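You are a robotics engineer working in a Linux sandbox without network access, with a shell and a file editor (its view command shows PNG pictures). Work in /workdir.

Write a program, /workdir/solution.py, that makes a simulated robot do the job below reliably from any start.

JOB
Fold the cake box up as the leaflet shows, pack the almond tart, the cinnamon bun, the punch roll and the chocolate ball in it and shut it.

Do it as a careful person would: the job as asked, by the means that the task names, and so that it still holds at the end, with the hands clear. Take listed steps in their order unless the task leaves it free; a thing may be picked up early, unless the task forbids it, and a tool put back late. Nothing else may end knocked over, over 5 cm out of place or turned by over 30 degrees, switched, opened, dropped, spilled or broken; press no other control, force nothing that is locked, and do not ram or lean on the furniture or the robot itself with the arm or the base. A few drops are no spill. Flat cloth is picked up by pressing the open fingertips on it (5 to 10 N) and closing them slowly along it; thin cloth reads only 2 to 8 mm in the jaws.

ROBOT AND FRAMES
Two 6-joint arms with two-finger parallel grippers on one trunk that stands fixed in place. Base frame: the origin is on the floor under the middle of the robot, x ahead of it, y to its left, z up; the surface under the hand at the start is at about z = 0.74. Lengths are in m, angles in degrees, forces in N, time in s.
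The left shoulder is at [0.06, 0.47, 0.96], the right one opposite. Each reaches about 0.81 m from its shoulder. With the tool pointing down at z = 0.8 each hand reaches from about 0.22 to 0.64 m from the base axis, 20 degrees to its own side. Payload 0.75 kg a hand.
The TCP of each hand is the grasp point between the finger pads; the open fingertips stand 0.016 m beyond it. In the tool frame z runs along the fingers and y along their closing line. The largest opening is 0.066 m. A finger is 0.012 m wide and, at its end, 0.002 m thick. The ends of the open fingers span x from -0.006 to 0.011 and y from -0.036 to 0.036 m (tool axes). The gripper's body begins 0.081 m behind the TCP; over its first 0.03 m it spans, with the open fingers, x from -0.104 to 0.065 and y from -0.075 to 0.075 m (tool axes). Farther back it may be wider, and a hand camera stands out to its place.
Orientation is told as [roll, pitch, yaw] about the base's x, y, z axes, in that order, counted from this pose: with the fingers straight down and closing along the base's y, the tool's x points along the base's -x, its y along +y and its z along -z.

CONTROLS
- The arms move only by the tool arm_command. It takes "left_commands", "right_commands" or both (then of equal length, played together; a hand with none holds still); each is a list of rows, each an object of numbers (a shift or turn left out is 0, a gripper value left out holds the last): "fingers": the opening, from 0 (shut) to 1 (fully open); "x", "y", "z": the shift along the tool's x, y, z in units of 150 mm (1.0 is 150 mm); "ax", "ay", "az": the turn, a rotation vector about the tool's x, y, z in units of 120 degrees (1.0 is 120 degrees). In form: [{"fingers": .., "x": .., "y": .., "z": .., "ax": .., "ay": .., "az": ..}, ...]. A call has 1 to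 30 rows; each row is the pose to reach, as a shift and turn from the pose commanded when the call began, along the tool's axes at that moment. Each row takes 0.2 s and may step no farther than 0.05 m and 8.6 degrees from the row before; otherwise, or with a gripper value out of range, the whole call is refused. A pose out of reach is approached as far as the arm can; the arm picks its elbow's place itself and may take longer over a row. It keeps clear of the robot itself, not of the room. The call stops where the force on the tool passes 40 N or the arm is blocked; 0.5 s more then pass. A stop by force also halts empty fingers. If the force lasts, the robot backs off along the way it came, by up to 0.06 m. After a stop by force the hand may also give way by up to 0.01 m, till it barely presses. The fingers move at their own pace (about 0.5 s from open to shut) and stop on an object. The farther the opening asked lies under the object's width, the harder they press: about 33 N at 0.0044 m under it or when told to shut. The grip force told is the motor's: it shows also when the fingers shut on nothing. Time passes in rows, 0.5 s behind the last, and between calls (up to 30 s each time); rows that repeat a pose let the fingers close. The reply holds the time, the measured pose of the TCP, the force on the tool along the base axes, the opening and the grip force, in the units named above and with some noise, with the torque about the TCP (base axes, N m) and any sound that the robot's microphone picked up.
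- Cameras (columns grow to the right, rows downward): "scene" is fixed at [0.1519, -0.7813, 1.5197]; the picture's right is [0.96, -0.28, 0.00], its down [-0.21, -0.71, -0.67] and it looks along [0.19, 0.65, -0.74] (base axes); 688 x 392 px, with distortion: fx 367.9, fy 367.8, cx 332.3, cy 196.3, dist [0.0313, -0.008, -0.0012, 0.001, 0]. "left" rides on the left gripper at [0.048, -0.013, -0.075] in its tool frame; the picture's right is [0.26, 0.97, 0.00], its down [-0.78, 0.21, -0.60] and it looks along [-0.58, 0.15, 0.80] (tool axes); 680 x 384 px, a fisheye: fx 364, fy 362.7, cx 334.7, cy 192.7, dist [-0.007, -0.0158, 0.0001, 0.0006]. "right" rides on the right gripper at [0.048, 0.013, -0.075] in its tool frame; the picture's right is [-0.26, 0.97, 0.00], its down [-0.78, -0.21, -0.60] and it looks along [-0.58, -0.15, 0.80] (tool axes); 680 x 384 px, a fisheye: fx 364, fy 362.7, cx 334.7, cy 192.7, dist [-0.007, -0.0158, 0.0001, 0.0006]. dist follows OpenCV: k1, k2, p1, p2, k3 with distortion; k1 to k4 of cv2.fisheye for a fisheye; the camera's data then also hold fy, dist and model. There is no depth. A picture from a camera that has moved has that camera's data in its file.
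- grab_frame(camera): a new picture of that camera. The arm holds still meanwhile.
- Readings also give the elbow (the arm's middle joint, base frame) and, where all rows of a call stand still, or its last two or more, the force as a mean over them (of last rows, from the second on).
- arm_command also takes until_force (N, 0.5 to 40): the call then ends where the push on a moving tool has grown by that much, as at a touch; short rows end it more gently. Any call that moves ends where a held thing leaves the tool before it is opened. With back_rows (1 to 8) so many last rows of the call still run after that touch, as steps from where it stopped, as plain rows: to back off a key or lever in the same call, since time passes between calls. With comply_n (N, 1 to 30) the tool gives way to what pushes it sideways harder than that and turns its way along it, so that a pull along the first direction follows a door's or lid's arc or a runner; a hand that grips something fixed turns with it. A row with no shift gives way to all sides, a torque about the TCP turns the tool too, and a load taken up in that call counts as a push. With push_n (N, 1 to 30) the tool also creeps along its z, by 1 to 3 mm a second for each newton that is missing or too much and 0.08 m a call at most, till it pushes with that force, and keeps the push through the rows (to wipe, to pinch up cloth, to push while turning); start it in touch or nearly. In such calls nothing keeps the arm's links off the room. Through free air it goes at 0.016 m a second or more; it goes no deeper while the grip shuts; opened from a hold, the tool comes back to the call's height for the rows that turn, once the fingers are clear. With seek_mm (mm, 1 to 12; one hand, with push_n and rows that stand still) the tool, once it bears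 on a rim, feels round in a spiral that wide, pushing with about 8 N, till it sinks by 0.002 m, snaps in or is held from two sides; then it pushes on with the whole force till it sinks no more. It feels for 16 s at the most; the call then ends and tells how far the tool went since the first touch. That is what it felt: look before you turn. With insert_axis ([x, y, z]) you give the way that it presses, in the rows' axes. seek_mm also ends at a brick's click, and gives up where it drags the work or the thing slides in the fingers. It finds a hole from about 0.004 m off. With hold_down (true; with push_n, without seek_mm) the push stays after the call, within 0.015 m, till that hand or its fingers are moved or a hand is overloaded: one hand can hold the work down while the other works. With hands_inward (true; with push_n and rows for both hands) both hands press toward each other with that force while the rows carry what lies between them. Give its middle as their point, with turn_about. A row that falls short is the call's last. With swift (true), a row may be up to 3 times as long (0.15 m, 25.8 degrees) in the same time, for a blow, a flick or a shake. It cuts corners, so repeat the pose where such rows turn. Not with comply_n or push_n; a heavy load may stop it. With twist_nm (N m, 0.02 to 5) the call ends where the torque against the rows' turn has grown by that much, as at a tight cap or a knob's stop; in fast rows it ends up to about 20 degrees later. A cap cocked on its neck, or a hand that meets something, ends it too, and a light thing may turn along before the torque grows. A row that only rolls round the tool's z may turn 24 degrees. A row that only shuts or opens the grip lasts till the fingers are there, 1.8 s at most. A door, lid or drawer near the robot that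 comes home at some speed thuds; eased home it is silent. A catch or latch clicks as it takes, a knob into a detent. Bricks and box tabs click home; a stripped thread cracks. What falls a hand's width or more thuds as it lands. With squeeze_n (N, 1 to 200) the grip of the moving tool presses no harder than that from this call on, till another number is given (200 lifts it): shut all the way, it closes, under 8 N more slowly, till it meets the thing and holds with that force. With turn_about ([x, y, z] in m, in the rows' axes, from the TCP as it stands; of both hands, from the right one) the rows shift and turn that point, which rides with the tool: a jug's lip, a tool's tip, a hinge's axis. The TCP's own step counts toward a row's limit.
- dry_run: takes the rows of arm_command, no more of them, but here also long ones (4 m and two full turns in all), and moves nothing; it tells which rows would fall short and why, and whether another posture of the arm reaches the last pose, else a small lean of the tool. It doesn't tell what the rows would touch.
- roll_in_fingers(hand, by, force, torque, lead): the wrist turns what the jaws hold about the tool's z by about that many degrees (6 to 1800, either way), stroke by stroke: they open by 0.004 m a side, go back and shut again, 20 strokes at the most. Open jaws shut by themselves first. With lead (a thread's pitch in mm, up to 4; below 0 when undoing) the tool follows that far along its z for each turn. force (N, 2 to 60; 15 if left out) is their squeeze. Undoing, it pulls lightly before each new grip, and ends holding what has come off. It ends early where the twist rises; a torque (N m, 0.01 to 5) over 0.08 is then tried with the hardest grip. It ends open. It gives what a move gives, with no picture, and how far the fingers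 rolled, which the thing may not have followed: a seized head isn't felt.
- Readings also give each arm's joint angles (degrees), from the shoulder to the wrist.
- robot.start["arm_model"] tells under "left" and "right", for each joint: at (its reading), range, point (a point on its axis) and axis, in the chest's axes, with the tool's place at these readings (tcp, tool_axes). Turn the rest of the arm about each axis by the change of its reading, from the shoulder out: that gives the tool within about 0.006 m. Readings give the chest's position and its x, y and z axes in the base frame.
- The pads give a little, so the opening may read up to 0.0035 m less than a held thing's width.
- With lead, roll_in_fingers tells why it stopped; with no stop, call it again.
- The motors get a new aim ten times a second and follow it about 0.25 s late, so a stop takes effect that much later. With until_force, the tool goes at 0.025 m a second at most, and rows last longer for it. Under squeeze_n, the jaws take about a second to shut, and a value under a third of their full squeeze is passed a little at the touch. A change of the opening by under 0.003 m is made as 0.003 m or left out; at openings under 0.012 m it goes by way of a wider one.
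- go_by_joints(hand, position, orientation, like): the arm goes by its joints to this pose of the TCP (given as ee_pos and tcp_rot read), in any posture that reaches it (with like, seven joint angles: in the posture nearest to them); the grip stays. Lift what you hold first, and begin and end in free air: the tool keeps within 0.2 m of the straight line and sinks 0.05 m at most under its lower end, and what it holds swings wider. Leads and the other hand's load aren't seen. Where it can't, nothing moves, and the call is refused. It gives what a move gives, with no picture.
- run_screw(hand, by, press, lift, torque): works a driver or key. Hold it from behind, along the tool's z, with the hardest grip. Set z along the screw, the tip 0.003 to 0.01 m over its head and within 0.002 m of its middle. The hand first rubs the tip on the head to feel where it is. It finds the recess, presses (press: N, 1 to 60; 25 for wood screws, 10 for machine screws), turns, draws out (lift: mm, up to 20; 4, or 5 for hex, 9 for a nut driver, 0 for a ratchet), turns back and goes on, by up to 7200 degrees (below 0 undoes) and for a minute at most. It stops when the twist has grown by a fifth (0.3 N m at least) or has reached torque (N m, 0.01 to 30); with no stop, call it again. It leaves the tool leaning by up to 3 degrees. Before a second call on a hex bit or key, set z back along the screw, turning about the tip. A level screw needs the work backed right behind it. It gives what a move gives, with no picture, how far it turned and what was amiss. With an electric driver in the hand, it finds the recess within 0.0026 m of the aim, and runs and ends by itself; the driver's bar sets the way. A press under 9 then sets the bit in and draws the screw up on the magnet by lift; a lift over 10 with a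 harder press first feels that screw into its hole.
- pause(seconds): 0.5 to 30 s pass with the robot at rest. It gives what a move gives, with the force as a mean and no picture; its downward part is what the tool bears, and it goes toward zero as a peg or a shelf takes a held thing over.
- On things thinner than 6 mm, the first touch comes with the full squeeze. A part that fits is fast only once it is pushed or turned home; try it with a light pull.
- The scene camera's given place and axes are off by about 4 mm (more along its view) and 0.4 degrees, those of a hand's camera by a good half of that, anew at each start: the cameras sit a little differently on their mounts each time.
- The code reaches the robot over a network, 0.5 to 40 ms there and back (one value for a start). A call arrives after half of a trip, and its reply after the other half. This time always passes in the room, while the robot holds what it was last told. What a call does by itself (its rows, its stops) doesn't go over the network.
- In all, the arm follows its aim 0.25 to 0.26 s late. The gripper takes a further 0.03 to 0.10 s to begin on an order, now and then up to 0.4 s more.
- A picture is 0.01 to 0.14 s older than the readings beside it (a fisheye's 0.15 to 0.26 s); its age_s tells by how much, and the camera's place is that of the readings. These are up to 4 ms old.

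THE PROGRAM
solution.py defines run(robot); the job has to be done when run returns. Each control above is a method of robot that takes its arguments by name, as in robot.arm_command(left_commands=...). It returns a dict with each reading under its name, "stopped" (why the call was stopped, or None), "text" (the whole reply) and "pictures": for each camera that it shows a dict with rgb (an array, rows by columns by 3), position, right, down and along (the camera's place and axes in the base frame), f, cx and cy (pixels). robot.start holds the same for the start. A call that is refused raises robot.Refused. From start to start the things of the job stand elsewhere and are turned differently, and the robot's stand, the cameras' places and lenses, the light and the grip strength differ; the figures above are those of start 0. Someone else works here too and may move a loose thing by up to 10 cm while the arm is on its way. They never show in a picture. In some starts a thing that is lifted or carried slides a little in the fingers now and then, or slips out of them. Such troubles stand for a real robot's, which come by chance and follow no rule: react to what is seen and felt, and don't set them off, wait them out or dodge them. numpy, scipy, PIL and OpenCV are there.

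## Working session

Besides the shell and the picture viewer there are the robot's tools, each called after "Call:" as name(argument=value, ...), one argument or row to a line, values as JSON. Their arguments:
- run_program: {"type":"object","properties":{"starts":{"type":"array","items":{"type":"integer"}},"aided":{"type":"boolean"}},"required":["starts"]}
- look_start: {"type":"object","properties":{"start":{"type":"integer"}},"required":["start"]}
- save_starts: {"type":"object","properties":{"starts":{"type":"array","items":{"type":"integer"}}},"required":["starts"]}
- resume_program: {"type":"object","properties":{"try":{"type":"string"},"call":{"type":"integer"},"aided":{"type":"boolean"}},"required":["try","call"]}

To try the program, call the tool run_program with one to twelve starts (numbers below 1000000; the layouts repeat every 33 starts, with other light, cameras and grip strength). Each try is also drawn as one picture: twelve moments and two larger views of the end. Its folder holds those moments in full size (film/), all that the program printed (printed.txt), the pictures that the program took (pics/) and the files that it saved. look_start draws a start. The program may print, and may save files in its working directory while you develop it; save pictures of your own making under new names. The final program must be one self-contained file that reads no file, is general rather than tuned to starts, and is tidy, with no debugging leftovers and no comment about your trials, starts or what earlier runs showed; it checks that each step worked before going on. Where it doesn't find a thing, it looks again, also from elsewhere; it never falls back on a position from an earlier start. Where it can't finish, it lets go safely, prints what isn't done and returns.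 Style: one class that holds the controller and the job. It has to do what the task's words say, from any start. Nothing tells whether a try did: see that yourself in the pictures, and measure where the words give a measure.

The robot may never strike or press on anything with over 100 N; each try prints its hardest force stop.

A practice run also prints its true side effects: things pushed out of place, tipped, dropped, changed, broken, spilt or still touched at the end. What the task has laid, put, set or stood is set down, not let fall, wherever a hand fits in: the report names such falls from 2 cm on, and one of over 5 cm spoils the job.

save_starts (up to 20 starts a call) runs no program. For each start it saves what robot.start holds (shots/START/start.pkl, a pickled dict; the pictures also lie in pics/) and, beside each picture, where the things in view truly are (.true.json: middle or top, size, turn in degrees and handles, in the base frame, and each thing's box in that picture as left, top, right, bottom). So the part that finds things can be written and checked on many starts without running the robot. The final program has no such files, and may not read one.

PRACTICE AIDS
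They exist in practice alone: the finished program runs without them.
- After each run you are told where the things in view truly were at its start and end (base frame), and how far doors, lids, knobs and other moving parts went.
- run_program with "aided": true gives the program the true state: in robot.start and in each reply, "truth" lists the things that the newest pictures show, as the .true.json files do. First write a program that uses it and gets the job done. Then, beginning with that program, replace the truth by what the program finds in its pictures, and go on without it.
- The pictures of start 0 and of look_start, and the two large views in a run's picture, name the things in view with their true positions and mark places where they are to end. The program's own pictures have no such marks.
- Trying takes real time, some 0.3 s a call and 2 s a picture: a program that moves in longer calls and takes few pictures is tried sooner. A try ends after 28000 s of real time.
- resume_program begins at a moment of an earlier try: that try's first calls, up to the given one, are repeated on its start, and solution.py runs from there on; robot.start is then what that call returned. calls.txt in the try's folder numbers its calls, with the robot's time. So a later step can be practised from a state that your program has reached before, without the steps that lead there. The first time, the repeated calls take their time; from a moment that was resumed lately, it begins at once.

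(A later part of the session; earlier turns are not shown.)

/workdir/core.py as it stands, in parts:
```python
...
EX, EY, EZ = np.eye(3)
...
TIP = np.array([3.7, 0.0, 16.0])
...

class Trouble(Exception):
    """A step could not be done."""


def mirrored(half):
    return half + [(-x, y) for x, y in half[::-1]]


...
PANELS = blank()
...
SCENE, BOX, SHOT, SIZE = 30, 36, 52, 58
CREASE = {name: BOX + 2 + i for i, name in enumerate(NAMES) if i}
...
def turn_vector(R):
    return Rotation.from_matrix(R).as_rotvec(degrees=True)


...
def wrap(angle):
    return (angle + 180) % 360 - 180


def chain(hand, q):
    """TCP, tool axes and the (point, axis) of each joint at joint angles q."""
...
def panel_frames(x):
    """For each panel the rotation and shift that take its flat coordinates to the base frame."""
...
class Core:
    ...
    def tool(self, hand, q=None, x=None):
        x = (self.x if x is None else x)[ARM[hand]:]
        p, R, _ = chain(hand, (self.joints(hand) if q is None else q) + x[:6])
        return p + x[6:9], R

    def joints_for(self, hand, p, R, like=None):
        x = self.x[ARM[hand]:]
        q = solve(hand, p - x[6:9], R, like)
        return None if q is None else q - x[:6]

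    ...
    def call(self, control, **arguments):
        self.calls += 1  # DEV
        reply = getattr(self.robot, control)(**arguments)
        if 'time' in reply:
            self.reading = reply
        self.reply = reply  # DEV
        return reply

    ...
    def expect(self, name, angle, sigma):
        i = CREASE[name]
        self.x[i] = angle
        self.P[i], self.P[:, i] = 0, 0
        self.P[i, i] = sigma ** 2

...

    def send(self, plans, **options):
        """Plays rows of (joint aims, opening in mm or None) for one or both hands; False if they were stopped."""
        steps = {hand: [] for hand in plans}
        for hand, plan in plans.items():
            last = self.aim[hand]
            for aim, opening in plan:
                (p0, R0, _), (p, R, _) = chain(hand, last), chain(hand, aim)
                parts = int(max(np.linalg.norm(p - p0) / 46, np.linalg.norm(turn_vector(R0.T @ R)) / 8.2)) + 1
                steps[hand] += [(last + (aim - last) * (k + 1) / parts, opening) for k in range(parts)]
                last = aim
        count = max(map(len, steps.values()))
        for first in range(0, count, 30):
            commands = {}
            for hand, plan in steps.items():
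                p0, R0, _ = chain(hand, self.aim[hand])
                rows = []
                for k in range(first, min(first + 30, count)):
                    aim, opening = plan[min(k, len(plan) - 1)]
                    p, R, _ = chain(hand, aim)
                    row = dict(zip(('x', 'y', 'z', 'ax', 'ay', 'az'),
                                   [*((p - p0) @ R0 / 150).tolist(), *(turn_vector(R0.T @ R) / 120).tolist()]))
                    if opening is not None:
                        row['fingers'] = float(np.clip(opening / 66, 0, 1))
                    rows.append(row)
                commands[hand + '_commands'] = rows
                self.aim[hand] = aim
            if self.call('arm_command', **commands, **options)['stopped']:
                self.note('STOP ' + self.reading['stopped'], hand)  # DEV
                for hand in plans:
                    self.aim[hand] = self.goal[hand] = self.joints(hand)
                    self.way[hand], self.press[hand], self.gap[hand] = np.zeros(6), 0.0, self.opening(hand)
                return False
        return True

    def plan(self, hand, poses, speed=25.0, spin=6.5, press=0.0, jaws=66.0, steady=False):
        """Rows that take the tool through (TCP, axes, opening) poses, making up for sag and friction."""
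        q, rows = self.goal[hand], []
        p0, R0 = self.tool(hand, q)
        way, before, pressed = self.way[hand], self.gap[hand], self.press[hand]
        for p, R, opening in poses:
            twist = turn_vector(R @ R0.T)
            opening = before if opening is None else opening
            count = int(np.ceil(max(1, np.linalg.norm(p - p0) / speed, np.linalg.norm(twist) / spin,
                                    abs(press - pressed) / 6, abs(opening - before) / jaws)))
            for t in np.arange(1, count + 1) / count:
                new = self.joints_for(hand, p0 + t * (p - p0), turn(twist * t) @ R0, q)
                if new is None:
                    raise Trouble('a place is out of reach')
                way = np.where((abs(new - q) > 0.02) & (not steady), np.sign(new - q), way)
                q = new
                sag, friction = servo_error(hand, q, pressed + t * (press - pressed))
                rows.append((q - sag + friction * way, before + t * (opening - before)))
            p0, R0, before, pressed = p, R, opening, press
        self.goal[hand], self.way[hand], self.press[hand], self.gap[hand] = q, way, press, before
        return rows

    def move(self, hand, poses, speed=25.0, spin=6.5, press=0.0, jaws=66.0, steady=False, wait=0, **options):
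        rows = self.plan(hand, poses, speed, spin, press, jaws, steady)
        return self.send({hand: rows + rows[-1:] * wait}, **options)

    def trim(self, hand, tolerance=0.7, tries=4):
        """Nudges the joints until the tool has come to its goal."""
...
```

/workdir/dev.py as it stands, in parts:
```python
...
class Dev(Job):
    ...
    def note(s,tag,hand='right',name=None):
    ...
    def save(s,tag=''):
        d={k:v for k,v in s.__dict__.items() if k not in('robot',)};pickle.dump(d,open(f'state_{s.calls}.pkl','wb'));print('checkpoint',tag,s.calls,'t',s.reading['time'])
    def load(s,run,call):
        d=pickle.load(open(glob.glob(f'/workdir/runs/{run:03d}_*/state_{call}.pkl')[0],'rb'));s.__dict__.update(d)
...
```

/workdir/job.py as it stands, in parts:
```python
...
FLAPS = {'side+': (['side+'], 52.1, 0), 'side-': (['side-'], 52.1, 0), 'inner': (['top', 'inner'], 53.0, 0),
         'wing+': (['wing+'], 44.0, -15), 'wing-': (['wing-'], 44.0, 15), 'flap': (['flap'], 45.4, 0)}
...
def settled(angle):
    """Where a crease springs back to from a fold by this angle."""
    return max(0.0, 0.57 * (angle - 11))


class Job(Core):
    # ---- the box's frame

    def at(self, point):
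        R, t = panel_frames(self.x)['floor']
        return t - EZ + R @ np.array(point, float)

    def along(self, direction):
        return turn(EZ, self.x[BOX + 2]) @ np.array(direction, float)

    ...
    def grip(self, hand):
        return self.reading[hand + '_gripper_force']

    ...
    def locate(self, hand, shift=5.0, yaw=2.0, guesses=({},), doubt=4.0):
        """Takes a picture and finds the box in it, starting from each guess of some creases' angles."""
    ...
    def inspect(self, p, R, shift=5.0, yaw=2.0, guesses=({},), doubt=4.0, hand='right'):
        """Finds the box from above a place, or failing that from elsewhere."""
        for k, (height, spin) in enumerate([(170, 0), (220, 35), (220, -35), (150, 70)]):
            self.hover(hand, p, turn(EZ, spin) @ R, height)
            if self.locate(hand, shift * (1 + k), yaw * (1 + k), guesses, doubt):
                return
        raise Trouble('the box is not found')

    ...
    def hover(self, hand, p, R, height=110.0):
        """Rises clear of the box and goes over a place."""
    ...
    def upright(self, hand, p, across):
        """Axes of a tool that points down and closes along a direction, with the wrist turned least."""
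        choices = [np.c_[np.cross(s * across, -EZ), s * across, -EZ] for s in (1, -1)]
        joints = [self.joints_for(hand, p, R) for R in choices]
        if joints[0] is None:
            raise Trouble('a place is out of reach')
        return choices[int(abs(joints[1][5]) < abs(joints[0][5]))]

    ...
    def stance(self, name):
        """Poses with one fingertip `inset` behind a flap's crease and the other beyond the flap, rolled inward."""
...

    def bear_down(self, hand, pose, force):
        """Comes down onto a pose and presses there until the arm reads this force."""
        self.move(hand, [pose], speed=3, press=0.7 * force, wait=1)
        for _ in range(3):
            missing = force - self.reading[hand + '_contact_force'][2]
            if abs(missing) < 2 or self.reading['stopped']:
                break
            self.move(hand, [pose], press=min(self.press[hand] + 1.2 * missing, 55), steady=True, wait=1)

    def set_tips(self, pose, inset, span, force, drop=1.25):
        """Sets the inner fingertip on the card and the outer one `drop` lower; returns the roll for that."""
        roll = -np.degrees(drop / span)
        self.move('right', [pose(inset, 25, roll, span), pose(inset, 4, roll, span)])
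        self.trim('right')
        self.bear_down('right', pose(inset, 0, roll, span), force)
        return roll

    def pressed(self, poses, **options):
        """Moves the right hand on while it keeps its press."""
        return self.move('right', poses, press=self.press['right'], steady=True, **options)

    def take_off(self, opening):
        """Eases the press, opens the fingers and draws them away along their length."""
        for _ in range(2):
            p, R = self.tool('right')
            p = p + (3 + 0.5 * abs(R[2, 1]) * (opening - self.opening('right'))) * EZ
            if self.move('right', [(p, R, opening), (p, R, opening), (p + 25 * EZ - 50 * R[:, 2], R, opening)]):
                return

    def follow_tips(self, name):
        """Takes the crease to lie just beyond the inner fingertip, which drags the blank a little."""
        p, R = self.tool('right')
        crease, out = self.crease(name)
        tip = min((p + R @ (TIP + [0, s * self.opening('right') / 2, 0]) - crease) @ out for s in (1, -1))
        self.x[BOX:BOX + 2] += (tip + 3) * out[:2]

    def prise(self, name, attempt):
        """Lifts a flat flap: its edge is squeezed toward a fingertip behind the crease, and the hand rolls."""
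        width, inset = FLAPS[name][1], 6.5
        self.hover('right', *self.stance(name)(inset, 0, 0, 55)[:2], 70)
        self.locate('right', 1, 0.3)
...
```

```bash
cd /workdir && cat dev_old.py && cat mont.py && ls runs | tail -12
```

```text
from core import *
import pickle,os,glob
from mont import mont
np.set_printoptions(precision=1,suppress=True,linewidth=220)
TN={'front':'front wall','top':'wall top','inner':'inner wall','back':'back wall','lid':'lid','flap':'lid flap','side+':'right side','side-':'left side','ear+':'right front ear','ear-':'left front ear','heel+':'right back ear','heel-':'left back ear','wing+':'right lid wing','wing-':'left lid wing'}
class Dev(Core):
    def T(s): return {t['name']:t for t in s.reply.get('truth',[])} if hasattr(s,'reply') else {t['name']:t for t in s.reading.get('truth',[])}
    def true_state(s):
        T=s.T();ang={k:T['cake box '+v]['now'] for k,v in TN.items() if 'cake box '+v in T}
        b=T.get('cake box')
        return (None if b is None else (np.array(b['centre'])*1000,b['yaw'],b['tilt'])),ang
    def show(s,tag,hand='right'):
        b,a=s.true_state();p,R=s.tool(hand);F=panel_frames(s.x)['floor'];op=s.opening(hand)
        tips=[(p+R@(TIP+[0,k*op/2,0])-F[1])@F[0]+[0,0,1] for k in (1,-1)]
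        r=s.reading
        print(f'[{s.calls}] {tag}: tips',*tips,'op',round(op,1),'F',np.round(r[hand+'_contact_force']@F[0]),'g',r[hand+'_gripper_force'],'| box',*(b or ()),{k:v for k,v in a.items() if abs(v)>0.5},r['stopped'] or '',*[l for l in r['text'].split('\n') if 'sound' in l or 'hear' in l])
    def sync(s,angles=True):
        b,a=s.true_state()
        for k,v in a.items(): s.expect(k,v,1)
    def draw(s,shot,tag):
        im=(255*(shot['rgb'][...,::-1]/255.)**0.8).astype(np.uint8);im=cv2.resize(im,None,fx=2,fy=2,interpolation=cv2.INTER_CUBIC)
        here,n,off,found=s.debug
        for u,v,o,f in zip(here,n,off,found):
            cv2.circle(im,tuple(np.int32(u*2+.5)),2,(0,200,0) if f and abs(o)<1.5 else (0,0,255) if f else (255,0,0),-1)
        cv2.imwrite(f'fit_{s.calls:04d}_{tag}.png',im)
    def B(s,p):
        R,t=panel_frames(s.x)['floor'];return t-EZ+R@np.array(p,float)
    def V(s,v): return panel_frames(s.x)['floor'][0]@np.array(v,float)
    def axes(s,z,y):
        z=unit(s.V(z));y=s.V(y);y=unit(y-z*(y@z));return np.c_[np.cross(y,z),y,z]
    def save(s,tag):
        d={k:v for k,v in s.__dict__.items() if k not in('robot',)};pickle.dump(d,open(f'state_{tag}.pkl','wb'));print('checkpoint',tag,s.calls)
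    def load(s,run,tag):
        d=pickle.load(open(glob.glob(f'/workdir/runs/{run:03d}_*/state_{tag}.pkl')[0],'rb'));s.__dict__.update(d)
        if 'gap' not in d: s.gap={h:s.opening(h) for h in HANDS}
    def start(s,hands=('right',)):
        b,_=s.true_state();s.x[BOX:BOX+3]=[b[0][0],b[0][1],b[1]];s.P[BOX:BOX+3,BOX:BOX+3]=np.diag([.3,.3,.2])**2
        for h in HANDS: s.jump(h,solve(h,np.array([300,-400*SIDE[h],1000.]),DOWN))
        sh=s.photo('scene');print('scene',s.fit_box(sh));s.draw(sh,'scene')
        for h in hands:
            for k,(Y,z,yaw,tilt) in enumerate([(40,200,0,(0,10)),(-30,130,-50,(15,0)),(-80,110,50,(-15,-10)),(60,150,100,(0,-20)),(-100,120,-95,(0,0)),(0,120,0,(10,25))] if h=='right' else [(-100,180,0,(-15,0)),(-120,130,50,(-25,0)),(-90,110,-50,(-30,-10)),(-130,150,-90,(-10,0))]):
                R=turn([tilt[0],tilt[1],0])@turn(EZ,yaw)@DOWN;q=s.joints_for(h,s.B([10,Y,z]),R)
                if q is None or q[1]>66 or abs(q[5])>170: print('skip',k);continue
                s.jump(h,q);sh=s.photo(h)
                if k<2: a=s.fit_fingers(sh)
                print(h,k,round(a,2),round(s.fit_box(sh),2),s.x[ARM[h]:ARM[h]+15]);s.draw(sh,h)
            if len(hands)>1: s.jump(h,solve(h,np.array([300,-400*SIDE[h],1000.]),DOWN))
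    def refit(s,h='right',shift=5,yaw=2,tag=None):
        sh=s.photo(h);s.sync();s.loosen(shift,yaw);a=s.fit_box(sh)
        if tag: s.draw(sh,tag)
        return a
    def track(s):
        T=s.T();s.sync()
        F=panel_frames(np.zeros(SIZE)+np.r_[np.zeros(BOX+3),s.x[BOX+3:]]);a=[];b=[]
        PV={'side+':(83.5,0),'side-':(-83.5,0),'front':(0,-87.1),'back':(0,87.1),'lid':(0,139.3),'top':(0,-139.2),'flap':(0,307)}
        for k,v in PV.items():
            t=T.get('cake box '+TN[k])
            if t: R,o=F[k];a.append((R@[*v,0]+o)[:2]);b.append(1000*np.array(t['pivot'][:2]))
        if 'cake box' in T: a.append([0,0]);b.append(1000*np.array(T['cake box']['centre'][:2]))
        a=np.array(a)@[1,1j];b=np.array(b)@[1,1j]
        r=((b-b.mean())*np.conj(a-a.mean())).sum();r/=abs(r);o=b.mean()-r*a.mean()
        s.x[BOX:BOX+3]=[o.real,o.imag,np.degrees(np.angle(r))%360]
    def hover(s,h,p,R,z=110):
        p0,R0=s.tool(h,s.goal[h])
        if p0[2]<TABLE+z-5: s.move(h,[(np.r_[p0[:2],TABLE+z],R0,None)])
        q=s.joints_for(h,np.r_[p[:2],TABLE+z],R);s.jump(h,q)
    def facing(s,h,p,u,flip=None):
        c=[]
        for sg in (1,-1):
            R=np.c_[np.cross(sg*u,-EZ),sg*u,-EZ];q=s.joints_for(h,p,R);c.append((abs(q[5]) if flip is None else -sg*flip,sg,R))
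        return min(c,key=lambda t:t[0])[1:]
    def stance(s,name,along=0,flip=None,h='right'):
        parent,pt,ax,_=PANELS[name];R,t=panel_frames(s.x)[parent];ax=np.array([*ax,0.])
        c=t+R@(np.array([*pt,0])+along*ax);c[2]=TABLE;a=R@ax;u=unit(np.cross(EZ,a))
        sg,R0=s.facing(h,c+30*EZ,u,flip)
        def pose(d,z,roll,op,cmd=None):
            Rr=turn(np.cross(u,EZ),roll)@R0
            return c+d*u+(z+1.4)*EZ-Rr@(TIP+[0,-sg*op/2,0]),Rr,op if cmd is None else cmd
        return pose
    def grip(s,h): return s.reading[h+'_gripper_force']
    def raise_flap(s,name,w,along=0,flip=None,over=50,h='right',F=18,d=-9,shut=5,leave=True):
        s.track();pose=s.stance(name,along,flip);wide=w+3-d;r0=-np.degrees(1.85/wide)
        s.hover(h,*pose(d,0,r0,wide)[:2])
        s.move(h,[pose(d,20,r0,wide),pose(d,6,r0,wide)],squeeze_n=200);s.trim(h)
        s.move(h,[pose(d,2,r0,wide)],speed=3,press=F,wait=1);s.show('down')
        op=wide-3
        for k in range(5):
            while op>shut:
                op=max(shut,op-3.5)
                s.move(h,[pose(d,2,r0 if op>w-5 else 0,op+1,op)],press=F,wait=1)
                if s.grip(h)>3.5: break
            s.show(f'squeeze {op:.0f}')
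            if op<=shut: break
            held=s.opening(h);roll=45 if k else 24
            s.move(h,[pose(d,2,roll,held-1,op)],spin=5,press=F);s.show(f'roll {roll}')
            op=min(66,held+4)
            s.move(h,[pose(d,2,roll,op),pose(d,2,roll,op),pose(d,2,r0,op)],press=F);s.show('back')
            op-=2
        s.move(h,[pose(d,2,over,shut)],press=F*0.6,wait=1);s.show('over')
        s.move(h,[pose(d,2,10,shut)],press=F*0.6)
        s.move(h,[pose(d,4,0,shut),pose(d,5,0,40)],speed=6);s.show('opened')
        s.move(h,[pose(d,70,0,40)]);s.show('off')
    def held(s,name,spot,toward,h,span):
        """pose(angle,back,op) of a hand that pinches the panel at spot with its fingers along toward"""
        def make(sg):
            z=unit(np.array([*toward,0.]));A=np.c_[np.cross(sg*EZ,z),sg*EZ,z]
            def pose(angle,back=0,op=0):
                x=s.x.copy();x[CREASE[name]]=angle;R,t=panel_frames(x)[name]
                return t+R@(np.array([*spot,0])-back*z)-R@A@TIP,R@A,op
            return pose
        def cost(pose):
            qs=[s.joints_for(h,*pose(g)[:2]) for g in np.linspace(*span,8)]
            if any(q is None for q in qs): return 1e9
            return abs(np.unwrap([q[5] for q in qs],period=360)).max()
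        c=[(cost(make(sg)),sg) for sg in (1,-1)];print('wrist',c)
        return make(min(c)[1])
    def bend(s,name,spot,toward,goal,rest,h='right',gap=24,least=-99):
        s.track();a0=max(least,s.x[CREASE[name]]);pose=s.held(name,spot,toward,h,(a0,goal))
        s.hover(h,*pose(a0,60)[:2])
        s.move(h,[pose(a0,40,gap),pose(a0,0,gap)]);s.trim(h);s.show('near')
        s.move(h,[pose(a0)],wait=2,squeeze_n=200);s.show('shut')
        s.move(h,[pose(k) for k in np.linspace(a0,goal,int((goal-a0)/6.2)+2)[1:]],spin=7,wait=1);s.show(f'turn {goal:.0f}')
        s.move(h,[pose(k) for k in np.linspace(goal,rest,int((goal-rest)/6.2)+2)[1:]],spin=7)
        s.move(h,[pose(rest,0,20)],wait=2);s.move(h,[pose(rest,45,20)]);s.show('off')
    def drag(s,to,h='right',at=(0,0),F=20):
        s.track();b0=s.x[BOX:BOX+3].copy();to=np.array(to,float);to[2]=b0[2]+wrap(to[2]-b0[2])
        sg,R0=s.facing(h,s.B([*at,30]),s.V([0,1,0]))
        def pose(t,z):
            b=b0+t*(to-b0);R=turn(EZ,b[2]-b0[2])@R0
            return np.r_[b[:2],TABLE+z]+turn(EZ,b[2])@[*at,0]-R@TIP,R,66
        s.hover(h,*pose(0,0)[:2])
        s.move(h,[pose(0,25),pose(0,8)]);s.move(h,[pose(0,3.4)],speed=3,press=F,wait=1);s.show('down')
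        s.move(h,[pose(1,3.4)],speed=10,spin=2.5,press=F,wait=1);s.show('dragged')
        s.move(h,[pose(1,8)],speed=4);s.move(h,[pose(1,80)]);s.show('off')
    def rel(s,tag,name,h='right'):
        x=s.x.copy();P=s.P.copy();s.track();parent,pt,ax,_=PANELS[name];R,t=panel_frames(s.x)[parent]
        c=t+R@[*pt,0];u=unit(np.cross(EZ,R@[*ax,0.]));p,Rt=s.tool(h);op=s.opening(h)
        tips=sorted([(round(float((v-c)@u),1),round(float(v[2]-TABLE),1)) for v in [p+Rt@(TIP+[0,k*op/2,0]) for k in (1,-1)]])
        a=s.true_state()[1];F=np.array(s.reading[h+'_contact_force'])
        print(f'[{s.calls}] {tag}: in {tips[0]} out {tips[1]} op {op:.1f} g {s.grip(h)} Fu {F@u:.0f} Fz {F[2]:.0f} |',*[a.get(n) for n in (['front','top','inner'] if name in('top','inner','front') else [name])],s.reading['stopped'] or '')
        s.x=x;s.P=P
    def lift(s,name,w,d,F,over,rolls=(12,24,36,48),along=0,h='right'):
        print('---',name,'d',d,'F',F,'over',over)
        s.track();pose=s.stance(name,along);wide=min(66,w+3-d);r0=-np.degrees(2.1/wide)
        s.hover(h,*pose(d,0,r0,wide)[:2])
        s.move(h,[pose(d,20,r0,wide),pose(d,6,r0,wide)]);s.trim(h)
        s.move(h,[pose(d,2,r0,wide)],speed=3,press=F,wait=1);s.rel('down',name)
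        op=w-d-over
        s.move(h,[pose(d,2,r0,w-d-1,op)],press=F,wait=1);s.rel('squeeze',name)
        for r in rolls:
            ok=s.move(h,[pose(d,2,r,w-d-1-r/20,op)],spin=4.5,press=F);s.rel(f'roll {r}',name)
            if name=='wing-': print(s.joints(h),s.goal[h],s.reading['text'][:150] if r==36 else '')
            if s.grip(h)<1 or not ok: break
        s.move(h,[pose(d,2,r,66),pose(d,2,r,66),pose(d,2,10,66)],press=F);s.move(h,[pose(d,60,0,66)]);s.rel('off',name)
import cv2,glob,sys,numpy as np,os
def mont(ims,cols,out,scale=1):
    ims=[cv2.resize(i,None,fx=scale,fy=scale,interpolation=cv2.INTER_AREA if scale<1 else cv2.INTER_CUBIC) for i in ims]
    H=max(i.shape[0] for i in ims);W=max(i.shape[1] for i in ims)
    ims=[cv2.copyMakeBorder(i,0,H-i.shape[0],0,W-i.shape[1],0) for i in ims]
    while len(ims)%cols: ims.append(ims[0]*0)
    cv2.imwrite(out,np.vstack([np.hstack(ims[i:i+cols]) for i in range(0,len(ims),cols)]))
if __name__=='__main__':
    # mont.py RUN pattern|fit cols scale [slice]
    run=glob.glob(f'runs/{int(sys.argv[1]):03d}_*')[0]; pat=sys.argv[2] if len(sys.argv)>2 else ''
    f=sorted(glob.glob(f'{run}/fit_*.jpg')) if pat=='fit' else [x for x in sorted(glob.glob(f'{run}/pics/*{pat}*.png'),key=lambda x:int(os.path.basename(x).split('_')[0])) if '/000_' not in x]
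    if len(sys.argv)>5: f=eval('f['+sys.argv[5]+']') if ':' in sys.argv[5] else [x for x in f if any(int(k)==int(os.path.basename(x).replace('fit_','')[:4].split('_')[0]) for k in sys.argv[5].split(','))]
    ims=[]
    for x in f:
        i=cv2.imread(x)
        if pat!='fit': i=(255*(i/255.)**0.75).astype(np.uint8); cv2.putText(i,os.path.basename(x)[:-4],(5,20),0,0.7,(0,255,0),2)
        ims.append(i)
    mont(ims,int(sys.argv[3]) if len(sys.argv)>3 else 3,'v/a.png',float(sys.argv[4]) if len(sys.argv)>4 else 1)
026_start12
027_start12
028_start12
029_start12
030_start12
031_start12
032_start12
033_start12
034_start28
035_start28
036_start28
037_start28
```

View /workdir/start0/pics/000_scene.png

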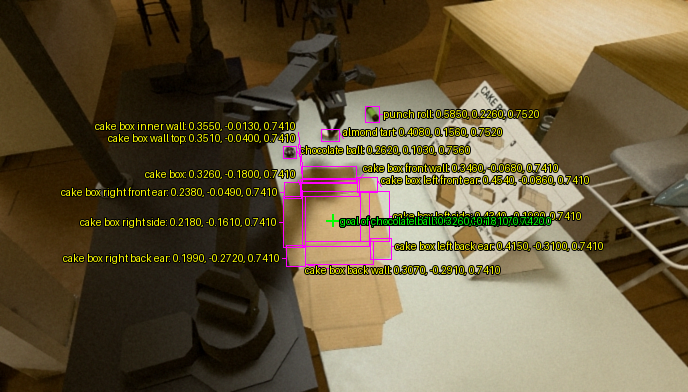

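```bash
cd /workdir && cat runs/036_start28/printed.txt | cut -c1-220 | head -90
```

```text
[48] see right 0.99 box [ 387.7 -202.7  166.7] err [ 0.6 -0.   0.2] {'side-': (-2, 0)} 
[51] see right 0.97 box [ 387.5 -202.9  166.8] err [ 0.4 -0.2  0.3] {} 
[58] side- down: in (-6.1, 2.4) out (56.0, 0.7) op 62.1 g 0.4 F 1,28 | 0.1
[59] side- squeeze: in (-5.5, 2.5) out (52.0, 0.8) op 57.5 g 14.0 F 4,31 | 0.3
[60] side- rolled: in (-5.9, 3.0) out (46.7, 23.4) op 56.4 g 11.0 F 0,35 | 26.2
[61] STOP stopped in row 5 (right hand): the force on the tool passed its limit at 47 N (the readings are from after the stop); the commanded pose is now the measured one: tips [-77.2   1.8   3.9] [-120.6    1.5   32.2] 
[61] side- rolled: in (-6.3, 3.9) out (37.1, 32.2) op 51.8 g 0.0 F -2,4 | 8.6
[66] see right 0.94 box [ 387.6 -202.   166.7] err [ 0.7 -0.2  0.3] {'side-': (5, 9)} [0.94, 0.94, 0.82, 0.8, 0.78, 0.58, 0.6]
[69] see right 0.91 box [ 387.6 -201.9  166.7] err [ 0.7 -0.   0.3] {} 
[76] side- down: in (-5.9, 2.3) out (57.8, 1.5) op 63.7 g 0.0 F -2,28 | 8.6
[77] side- squeeze: in (-5.4, 2.0) out (51.3, 0.9) op 56.7 g 11.3 F 2,33 | 8.6
[78] side- rolled: in (-5.5, 2.8) out (46.0, 23.1) op 55.4 g 7.5 F -1,36 | 34.3
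[79] STOP stopped in row 4 (right hand): the force on the tool passed its limit at 49 N (the readings are from after the stop); the commanded pose is now the measured one: tips [-77.2  -0.7   4. ] [-130.4   -1.1   38.6] 
[79] side- rolled: in (-6.3, 4.0) out (46.9, 38.6) op 63.5 g 0.0 F 0,4 | 19.6
[84] see right 1.00 box [ 386.2 -200.9  166.5] err [-0.   0.7  0.1] {'side-': (17, 20)} [0.9, 0.98, 0.99, 0.92, 0.92, 0.83, 0.61]
[92] side- down: in (-8.8, 2.6) out (55.7, 2.0) op 64.5 g 0.1 F -4,25 | 19.6
[93] side- closed: in (-8.7, 2.5) out (47.5, 1.9) op 56.2 g 8.2 F 3,27 | 20.0
[94] side- rolled: in (-9.5, 3.3) out (29.2, 37.5) op 51.6 g 0.0 F -8,37 | 68.1
[95] side- back: in (-9.2, 2.4) out (47.5, 2.5) op 56.7 g 8.4 F -3,25 | 19.9
[96] side- closed: in (-4.3, 2.4) out (46.7, 2.6) op 51.0 g 11.6 F 5,26 | 21.6
[97] side- rolled: in (-4.7, 3.5) out (28.6, 33.4) op 44.8 g 0.1 F -2,28 | 31.5
[98] side- back: in (-4.3, 2.8) out (42.7, 3.3) op 47.0 g 0.0 F -1,22 | 0.5
[99] side- closed: in (-2.6, 2.4) out (6.3, 2.5) op 8.9 g 3.5 F 6,22 | 0.1
[100] side- rolled: in (-3.8, 3.6) out (-0.1, 6.8) op 4.9 g 0.1 F 0,27 | 11.7
[101] side- back: in (-3.3, 2.7) out (3.7, 2.8) op 7.0 g 0.1 F -0,21 | 1.2
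[106] see right 0.94 box [ 387.5 -201.3  166.5] err [0.5 0.3 0.2] {'side-': (9, 12)} [0.94, 0.94, 0.87, 0.85, 0.83, 0.61, 0.61]
[109] see right 0.90 box [ 388.  -201.3  166.5] err [1.  0.2 0.3] {} 
[117] side- down: in (-5.4, 2.4) out (56.4, 0.4) op 61.8 g 0.0 F -5,28 | 11.6
[118] side- squeeze: in (-5.3, 2.4) out (49.7, 0.6) op 55.1 g 7.4 F 4,28 | 11.6
[119] side- rolled: in (-5.2, 3.2) out (44.6, 22.8) op 53.5 g 2.0 F 4,32 | 38.2
[120] side- rolled: in (-6.2, 3.5) out (31.6, 38.1) op 51.3 g 0.0 F -2,34 | 61.5
[125] see right 0.99 box [ 386.5 -201.6  166. ] err [-0.5  0.5 -0. ] {'side-': (24, 25)} [0.88, 0.99, 0.99, 0.97, 0.95, 0.93, 0.61]
[133] side- down: in (-12.5, 2.5) out (48.8, 1.7) op 61.3 g 0.3 F -2,26 | 25.3
[134] side- closed: in (-11.6, 2.5) out (44.6, 2.0) op 56.2 g 14.4 F 5,26 | 26.2
[135] STOP stopped in row 8 (right hand): the force on the tool passed its limit at 45 N (the readings are from after the stop); the commanded pose is now the measured one: tips [-79.8   1.1   4.3] [-122.5    2.3   34.6]
[135] side- rolled: in (-3.7, 4.3) out (39.0, 34.6) op 52.4 g 1.3 F 0,2 | 46.1
[136] side- back: in (-1.6, 16.9) out (50.4, 17.7) op 52.1 g 0.0 F -6,2 | 25.6
[140] see right 0.96 box [ 381.7 -201.3  166.6] err [-0.3  0.9 -0.1] {'side-': (24, 26)} [0.85, 0.96, 0.96, 0.96, 0.9, 0.89, 0.61]
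[149] side- down: in (-8.1, 2.8) out (54.8, 2.5) op 62.9 g 0.0 F -1,24 | 25.6
[150] side- closed: in (-8.1, 2.4) out (45.1, 1.8) op 53.2 g 2.9 F 3,27 | 26.0
[151] side- rolled: in (-9.0, 3.5) out (28.6, 36.5) op 50.0 g 0.0 F -6,34 | 70.0
[152] side- back: in (-8.5, 2.6) out (46.3, 3.2) op 54.8 g 8.2 F -2,25 | 23.5
[153] side- closed: in (8.7, 7.8) out (43.3, 8.9) op 34.6 g 28.9 F 16,24 | 30.9
[154] STOP stopped in row 5 (right hand): the force on the tool passed its limit at 49 N (the readings are from after the stop); the commanded pose is now the measured one: tips [-92.8  -3.1  10.4] [-128.2   -2.7   22.9]
[154] side- rolled: in (9.3, 10.4) out (44.7, 22.9) op 37.5 g 7.1 F -3,4 | 37.4
[155] side- back: in (24.7, 26.1) out (37.9, 26.7) op 13.2 g 18.8 F -1,11 | 43.5
[160] see right 0.28 box [ 377.7 -199.2  168.2] err [22.1 -4.2  0.5] {'side-': (66, 33)} [0.06, 0.06, 0.07, 0.07, 0.07, 0.28, 0.27]
[163] see right 0.80 box [ 356.8 -194.   168. ] err [1.2 1.  0.3] {'side-': (29, 33)} [0.65, 0.79, 0.81, 0.8, 0.8, 0.4, 0.35]
[171] side- down: in (-8.4, 2.7) out (51.0, 2.2) op 59.4 g 0.1 F -3,25 | 32.6
[172] side- closed: in (-8.7, 2.5) out (41.5, 1.8) op 50.2 g 1.6 F 3,27 | 32.7
[173] side- rolled: in (-9.4, 3.5) out (26.4, 35.2) op 47.8 g 0.1 F -5,32 | 75.0
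[174] side- back: in (-8.7, 2.9) out (40.4, 2.9) op 49.1 g 0.0 F -2,23 | 35.7
[175] side- closed: in (-8.6, 2.6) out (1.9, 2.5) op 10.5 g 9.7 F 1,27 | 85.1
[176] side- rolled: in (-9.1, 3.5) out (-4.2, 7.9) op 6.5 g 0.0 F -5,31 | 131.9
[177] side- back: in (-8.6, 2.5) out (1.1, 2.6) op 9.7 g 7.7 F -2,21 | 91.9
[182] see right 0.86 box [ 349.5 -194.1  168.7] err [0.3 0.  0.3] {'side-': (66, 66)} [0.6, 0.6, 0.6, 0.61, 0.8, 0.81, 0.85]
checkpoint  182 t 222.7
[185] see right 1.00 box [ 349.7 -194.2  168.3] err [ 0.6 -0.2 -0.1] {'side+': (-2, 0)} 
[188] see right 0.94 box [ 350.  -193.8  168.4] err [0.8 0.3 0.1] {} 
[197] side+ down: in (-10.1, 76.9) out (52.0, 78.1) op 62.1 g 0.1 F -1,3 | 0.0
[198] side+ squeeze: in (-4.7, 75.5) out (48.2, 76.7) op 52.9 g 0.0 F 2,2 | 0.0
[199] side+ rolled: in (-13.4, 72.2) out (35.5, 92.1) op 52.9 g 0.2 F 4,1 | 0.0
[200] side+ rolled: in (-22.1, 64.4) out (17.9, 98.8) op 52.9 g 0.1 F 5,2 | 0.0
[205] see right 1.00 box [ 349.9 -193.5  168.4] err [ 0.7  0.6 -0. ] {'side+': (-3, 0)} [1.0, 1.0, 0.89, 0.71, 0.77, 0.72, 0.72]
[208] see right 0.94 box [ 350.1 -193.3  168.4] err [1.  0.7 0.1] {} 
[217] side+ down: in (-6.4, 26.1) out (55.7, 25.9) op 62.1 g 0.0 F -0,3 | 0.0
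[218] side+ squeeze: in (-1.3, 25.5) out (51.6, 25.5) op 52.9 g 0.0 F 0,3 | 0.0
[219] side+ rolled: in (-9.7, 23.1) out (39.9, 41.5) op 52.9 g 0.1 F 2,2 | 0.0
[220] side+ rolled: in (-19.0, 14.7) out (22.1, 48.0) op 52.9 g 0.1 F 6,2 | 0.0
[225] see right 1.00 box [ 349.6 -193.3  168.3] err [ 0.4  0.8 -0. ] {'side+': (-4, 0)} [1.0, 1.0, 0.87, 0.72, 0.76, 0.72, 1.0]
[228] see right 0.95 box [ 349.8 -193.1  168.4] err [ 0.7  1.  -0. ] {} 
[237] side+ down: in (-12.7, 96.7) out (49.3, 97.3) op 62.1 g 0.2 F -0,3 | 0.0
[238] side+ squeeze: in (-9.4, 94.0) out (43.5, 94.8) op 52.9 g 0.1 F 3,1 | 0.0
[239] side+ rolled: in (-16.6, 92.1) out (32.5, 111.9) op 52.9 g 0.1 F 4,1 | 0.0
[240] side+ rolled: in (-26.4, 84.9) out (13.6, 119.4) op 52.9 g 0.0 F 6,1 | 0.0
[245] see right 1.00 box [ 349.8 -193.4  168.4] err [0.6 0.7 0. ] {'side+': (-3, 0)} [1.0, 1.0, 0.89, 0.77, 0.78, 0.72, 0.73]
[248] see right 0.92 box [ 350.  -193.3  168.4] err [0.8 0.7 0. ] {} 
[257] side+ down: in (-5.8, 60.6) out (56.3, 61.4) op 62.1 g 0.0 F 0,2 | 0.0
[258] side+ squeeze: in (-1.5, 60.1) out (51.4, 60.9) op 52.9 g 0.1 F 1,3 | 0.0
[259] side+ rolled: in (-8.5, 57.1) out (40.6, 76.5) op 52.9 g 0.1 F 5,1 | 0.0
[260] side+ rolled: in (-18.2, 49.0) out (21.9, 83.4) op 52.9 g 0.0 F 4,1 | 0.0
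[265] see right 1.00 box [ 350.  -193.2  168.4] err [ 0.8  0.9 -0. ] {'side+': (-3, 0)} [1.0, 1.0, 0.88, 0.8, 0.75, 0.72, 0.69]
[268] see right 0.92 box [ 349.9 -193.1  168.4] err [0.7 0.9 0. ] {} 
[277] side+ down: in (-3.4, 28.7) out (58.7, 29.4) op 62.1 g 0.0 F 0,4 | 0.0
[278] side+ squeeze: in (-0.3, 27.1) out (52.6, 28.0) op 52.9 g 0.1 F 3,3 | 0.0
[279] side+ rolled: in (-8.6, 25.7) out (40.8, 44.6) op 52.9 g 0.1 F 3,3 | 0.0
[280] side+ rolled: in (-19.3, 17.8) out (21.3, 51.7) op 52.9 g 0.1 F 4,2 | 0.0
[285] see right 1.00 box [ 349.9 -193.2  168.4] err [0.8 0.9 0. ] {'side+': (-3, 0)} [1.0, 1.0, 0.88, 0.74, 0.79, 0.71, 0.8]
[288] see right 0.95 box [ 350.  -193.   168.4] err [0.9 1.  0.1] {} 
[297] side+ down: in (-11.2, 104.1) out (50.9, 105.0) op 62.1 g 0.0 F 0,2 | 0.0
```

```bash
cd /workdir && python3 - <<'EOF'
import re
s=open('core.py').read()
s=s.replace('''class Trouble(Exception):
    """A step could not be done."""
''','''class Trouble(Exception):
    """A step could not be done."""


class Stopped(Trouble):
    """A move was cut short."""
''')
old=s[s.index("    def send(self, plans"):s.index("    def plan(self, hand")]
new='''    def send(self, plans, **options):
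        """Plays rows of (joint aims, opening in mm or None) for one or both hands."""
        steps = {hand: [] for hand in plans}
        for hand, plan in plans.items():
            last = self.aim[hand]
            for aim, opening in plan:
                (p0, R0, _), (p, R, _) = chain(hand, last), chain(hand, aim)
                parts = int(max(np.linalg.norm(p - p0) / 46, np.linalg.norm(turn_vector(R0.T @ R)) / 8.2)) + 1
                steps[hand] += [(last + (aim - last) * (k + 1) / parts, opening) for k in range(parts)]
                last = aim
        count = max(map(len, steps.values()))
        for first in range(0, count, 30):
            commands = {}
            for hand, plan in steps.items():
                p0, R0, _ = chain(hand, self.aim[hand])
                rows = []
                for k in range(first, min(first + 30, count)):
                    aim, opening = plan[min(k, len(plan) - 1)]
                    p, R, _ = chain(hand, aim)
                    row = dict(zip(('x', 'y', 'z', 'ax', 'ay', 'az'),
                                   [*((p - p0) @ R0 / 150).tolist(), *(turn_vector(R0.T @ R) / 120).tolist()]))
                    if opening is not None:
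                        row['fingers'] = float(np.clip(opening / 66, 0, 1))
                    rows.append(row)
                commands[hand + '_commands'] = rows
                self.aim[hand] = aim
            reply = self.call('arm_command', **commands, **options)
            if reply['stopped'] or 'out of reach' in reply['text']:
                self.note('STOP ' + (reply['stopped'] or reply['text'][:200]), hand)  # DEV
                for hand in plans:
                    self.aim[hand] = self.goal[hand] = self.joints(hand)
                    self.way[hand], self.press[hand], self.gap[hand] = np.zeros(6), 0.0, self.opening(hand)
                raise Stopped(reply['stopped'] or 'a place is out of reach')

'''
s=s.replace(old,new)
s=s.replace("        return self.send({hand: rows + rows[-1:] * wait}, **options)","        self.send({hand: rows + rows[-1:] * wait}, **options)")
open('core.py','w').write(s)

s=open('job.py').read()
a=s.index("    def bear_down(")
s=s[:a]+'''    def bear_down(self, hand, pose, force):
        """Comes down onto a pose and presses there until the arm reads this force."""
        self.move(hand, [pose], speed=3, press=0.8 * force, wait=1)
        for _ in range(3):
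            missing = force - self.reading[hand + '_contact_force'][2]
            if abs(missing) < 2.5:
                break
            self.move(hand, [pose], press=min(self.press[hand] + 1.2 * missing, 55), steady=True, wait=1)

    def set_tips(self, pose, inset, span, force, drop):
        """Sets the inner fingertip on the card and the outer one `drop` lower; returns the roll for that."""
        roll = -np.degrees(drop / span)
        self.move('right', [pose(inset, 25, roll, span), pose(inset, 4, roll, span)])
        self.trim('right')
        self.bear_down('right', pose(inset, 0, roll, span), force)
        return roll

    def pressed(self, pose, force=None, **options):
        """Moves the right hand on while it presses, easing or adding to the press toward a force."""
        missing = 0 if force is None else np.clip(force - self.reading['right_contact_force'][2], -14, 3)
        self.move('right', [pose], press=self.press['right'] + missing, steady=True, **options)

    def take_off(self, hand, opening):
        """Eases the press, opens the fingers and draws them away along their length."""
        for _ in range(3):
            p, R = self.tool(hand)
            p = p + (3 + 0.5 * abs(R[2, 1]) * max(opening - self.opening(hand), 0)) * EZ
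            with suppress(Stopped):
                return self.move(hand, [(p, R, opening), (p, R, opening), (p + 25 * EZ - 50 * R[:, 2], R, opening)])
        raise Trouble('a hand is stuck')

    def follow_tips(self, name):
        """Takes the crease to lie just beyond the inner fingertip, which drags the blank a little."""
        p, R = self.tool('right')
        crease, out = self.crease(name)
        tip = min((p + R @ (TIP + [0, s * self.opening('right') / 2, 0]) - crease) @ out for s in (1, -1))
        self.x[BOX:BOX + 2] += (tip + 6) * out[:2]

    def roll_up(self, pose, inset, span, squeeze, shrink):
        """Rolls the hand about its inner fingertip, so that the outer one lifts the edge that it bears on."""
        for share, force in ((0.3, 22), (0.65, 19), (1, 17)):
            self.pressed(pose(inset, 0, 45 * share, span - shrink * share, squeeze - shrink * share), force, spin=4)
            self.note('rolled', name=self.doing)  # DEV

    def prise(self, name, attempt):
        """Lifts a flat flap: its edge is squeezed toward a fingertip behind the crease, and the hand rolls."""
        width, inset = FLAPS[name][1], 7.5
        self.hover('right', *self.stance(name)(inset, 0, 0, 55)[:2], 70)
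        self.locate('right', 1, 0.3)
        pose = self.stance(name)
        roll = self.set_tips(pose, inset, width + inset + 3, 27, (1.25, 0.7, 1.8)[attempt % 3])
        self.note('down', name=name)  # DEV
        span, squeeze = width + inset - 2.5, width + inset - 6
        self.pressed(pose(inset, 0, roll, span, squeeze), wait=1)
        self.note('squeeze', name=name)  # DEV
        self.roll_up(pose, inset, span, squeeze, 2.5)

    def lever(self, name):
        """Folds a flap whose edge stands off the table: closes on it as far as it gives way, then rolls."""
        creases, width, _ = FLAPS[name]
        pose, inset, angle = self.stance(name), 9, self.angle(*creases)
        self.hover('right', *pose(inset, 0, 0, 55)[:2])
        span = width * np.cos(np.radians(angle)) + inset
        self.set_tips(pose, inset, min(66, span + 6), 24, 0)
        self.note('down', name=name)  # DEV
        span += 1
        while span > 0.66 * width + inset and self.grip('right') < 4:
            span -= 3.2
            self.pressed(pose(inset, 0, 0, span + 0.5, span), wait=1)
            self.note('closed', name=name)  # DEV
        if self.grip('right') >= 4:
            return self.roll_up(pose, inset, self.opening('right'), span, 3)
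        self.pressed(pose(inset, 0, 0, inset + 3), jaws=3.5, wait=1)
        self.note('slid', name=name)  # DEV
        self.roll_up(pose, inset, inset + 3, inset + 3, 3)
        self.pressed(pose(inset, 0, 5, inset + 3), 12)

    def lift_flap(self, name):
        creases, width, _ = FLAPS[name]
        self.doing = name  # DEV
        angles, failed = [self.angle(*creases)], 0
        for _ in range(10):
            guesses = [{crease: angle / len(creases) for crease in creases} for angle in angles]
            self.inspect(*self.stance(name)(7, 0, 0, 55)[:2], guesses=guesses, doubt=6 / len(creases))
            angle, angles = self.angle(*creases), range(0, 73, 12)
            if angle > 52:
                return
            with suppress(Stopped):
                if angle < 9:
                    failed += 1
                    self.prise(name, failed - 1)
                else:
                    self.lever(name)
            self.follow_tips(name)
            self.take_off('right', min(66, self.opening('right') + 10 if self.opening('right') > 25 else 32))
        raise Trouble(f'the {name} does not come up')

    # ---- folding flaps that stand

    def held(self, hand, name, spot, toward, angles):
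        """Poses, by the crease's angle, of a hand that pinches a panel at a spot with its fingers along `toward`."""
        x, z = self.x.copy(), np.r_[toward, 0.0]

        def grasp(sign):
            def pose(angle, back=0.0, opening=0.0):
                x[CREASE[name]] = angle
                R, t = panel_frames(x)[name]
                axes = R @ np.c_[np.cross(sign * EZ, z), sign * EZ, z]
                return t + R @ (np.r_[spot, 0] - back * z) - axes @ TIP, axes, opening
            return pose
        return self.handier(hand, [grasp(1), grasp(-1)], np.linspace(*angles, 8))

    def handier(self, hand, choices, steps):
        """Of some ways to hold the hand along a path, the one that turns the wrist least."""
        def twist(pose):
            joints = [self.joints_for(hand, *pose(step)[:2]) for step in steps]
            return np.inf if any(q is None for q in joints) else abs(np.unwrap([q[5] for q in joints], period=360)).max()
        best = min(choices, key=twist)
        if twist(best) > 172:
            raise Trouble('a place is out of reach')
        return best

    def pinch(self, hand, pose, angle, gap):
        self.hover(hand, *pose(angle, 60)[:2])
        self.move(hand, [pose(angle, 40, gap), pose(angle, 0, gap)])
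        self.trim(hand, 1.5, 2)
        self.move(hand, [pose(angle)], wait=2, squeeze_n=200)
        self.note('pinched', hand)  # DEV

    def bend(self, name, spot, toward, start, most, gap):
        """Pinches a standing panel and turns it past upright, so that it springs back to about upright."""
        pose = self.held('right', name, spot, toward, (start, most))
        rest = settled(most) + 1
        with suppress(Stopped):
            self.pinch('right', pose, start, gap)
            self.move('right', [pose(a) for a in arc(start, most)], spin=7, wait=1)
            self.note('bent')  # DEV
            self.move('right', [pose(a) for a in arc(most, rest)], spin=7)
        self.take_off('right', 24)

    def fold_wall(self, name):
        """Folds a side, a wing or the lid's flap up from flat."""
        _, point, axis, _ = PANELS[name]
        out = np.array([-axis[1], axis[0]])
        spot = point + FLAPS[name][2] * np.array(axis) + (FLAPS[name][1] - 16) * out
        self.lift_flap(name)
        self.bend(name, spot, -out, 79, 148, 40)
        self.inspect(*self.stance(name)(7, 0, 0, 55)[:2], guesses=[{name: 76}], doubt=6)

    def fold_ear(self, name):
        """Turns an ear or heel of a standing side inward."""
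        side, (x, y) = PANELS[name][:2]
        spot, stood = np.sign([x, y]) * [118.5, 117.7], self.angle(side)
        self.x[CREASE[side]] = 88
        self.bend(name, spot, (-np.sign(x), 0), self.angle(name), 158, 36)
        self.expect(side, stood, 4)
        p = self.at(np.sign([x, y, 0]) * [60, 85, 0])
        self.inspect(p, self.upright('right', p + 100 * EZ, self.along(EX)), guesses=[{name: 80}], doubt=8)

    def carry(self, place, name='side-'):
        """Takes the box by a standing side to (x, y, yaw)."""
        hand, x = 'right', self.x.copy()
        origin, way = x[BOX:BOX + 3].copy(), np.r_[place[:2] - x[BOX:BOX + 2], wrap(place[2] - x[BOX + 2])]
        s = 1 if name == 'side+' else -1
        x[CREASE[name]] = max(x[CREASE[name]], 82)

        def grasp(sign):
            def pose(share, back=0.0, opening=0.0, lift=0.0):
                x[BOX:BOX + 3] = origin + share * way
                R, t = panel_frames(x)[name]
                axes = R @ np.c_[np.cross(sign * EZ, -s * EX), sign * EZ, -s * EX]
                return t + R @ [s * (119 + back), 0, 0] - axes @ TIP + lift * EZ, axes, opening
            return pose
        pose = self.handier(hand, [grasp(1), grasp(-1)], np.linspace(0, 1, 4))
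        with suppress(Stopped):
            self.pinch(hand, pose, 0, 40)
            self.move(hand, [pose(share, lift=3) for share in np.linspace(0, 1, 4)] + [pose(1)], speed=15, spin=4, wait=1)
            self.x[BOX:BOX + 3] = origin + way
            self.note('carried')  # DEV
        self.take_off(hand, 24)
        p = self.at([0, 0, 0])
        self.inspect(p, self.upright(hand, p + 100 * EZ, self.along(EX)), guesses=[{name: x[CREASE[name]] - 4}], doubt=6)
'''
s=s.replace("from core import *\n","from contextlib import suppress\nfrom core import *\n")
s=s.replace('''class Job(Core):''','''def arc(start, end, step=6.2):
    return np.linspace(start, end, int(abs(end - start) / step) + 2)[1:]


class Job(Core):''')
open('job.py','w').write(s)
EOF
cat > solution.py <<'EOF'
import sys;sys.path.insert(0,'/workdir')
from dev import *
def run(robot):
    s=Dev(robot);s.load(35,45)
    s.fold_wall('side-');s.save()
    s.carry(np.array([390,-200,180.]));s.save()
    s.fold_wall('side+');s.save()
    s.carry(np.array([370,-210,180.]));s.save()
    s.fold_ear('ear-');s.fold_ear('ear+');s.save()
    s.lift_flap('inner');s.save()
EOF
```

```text
(no output)
```

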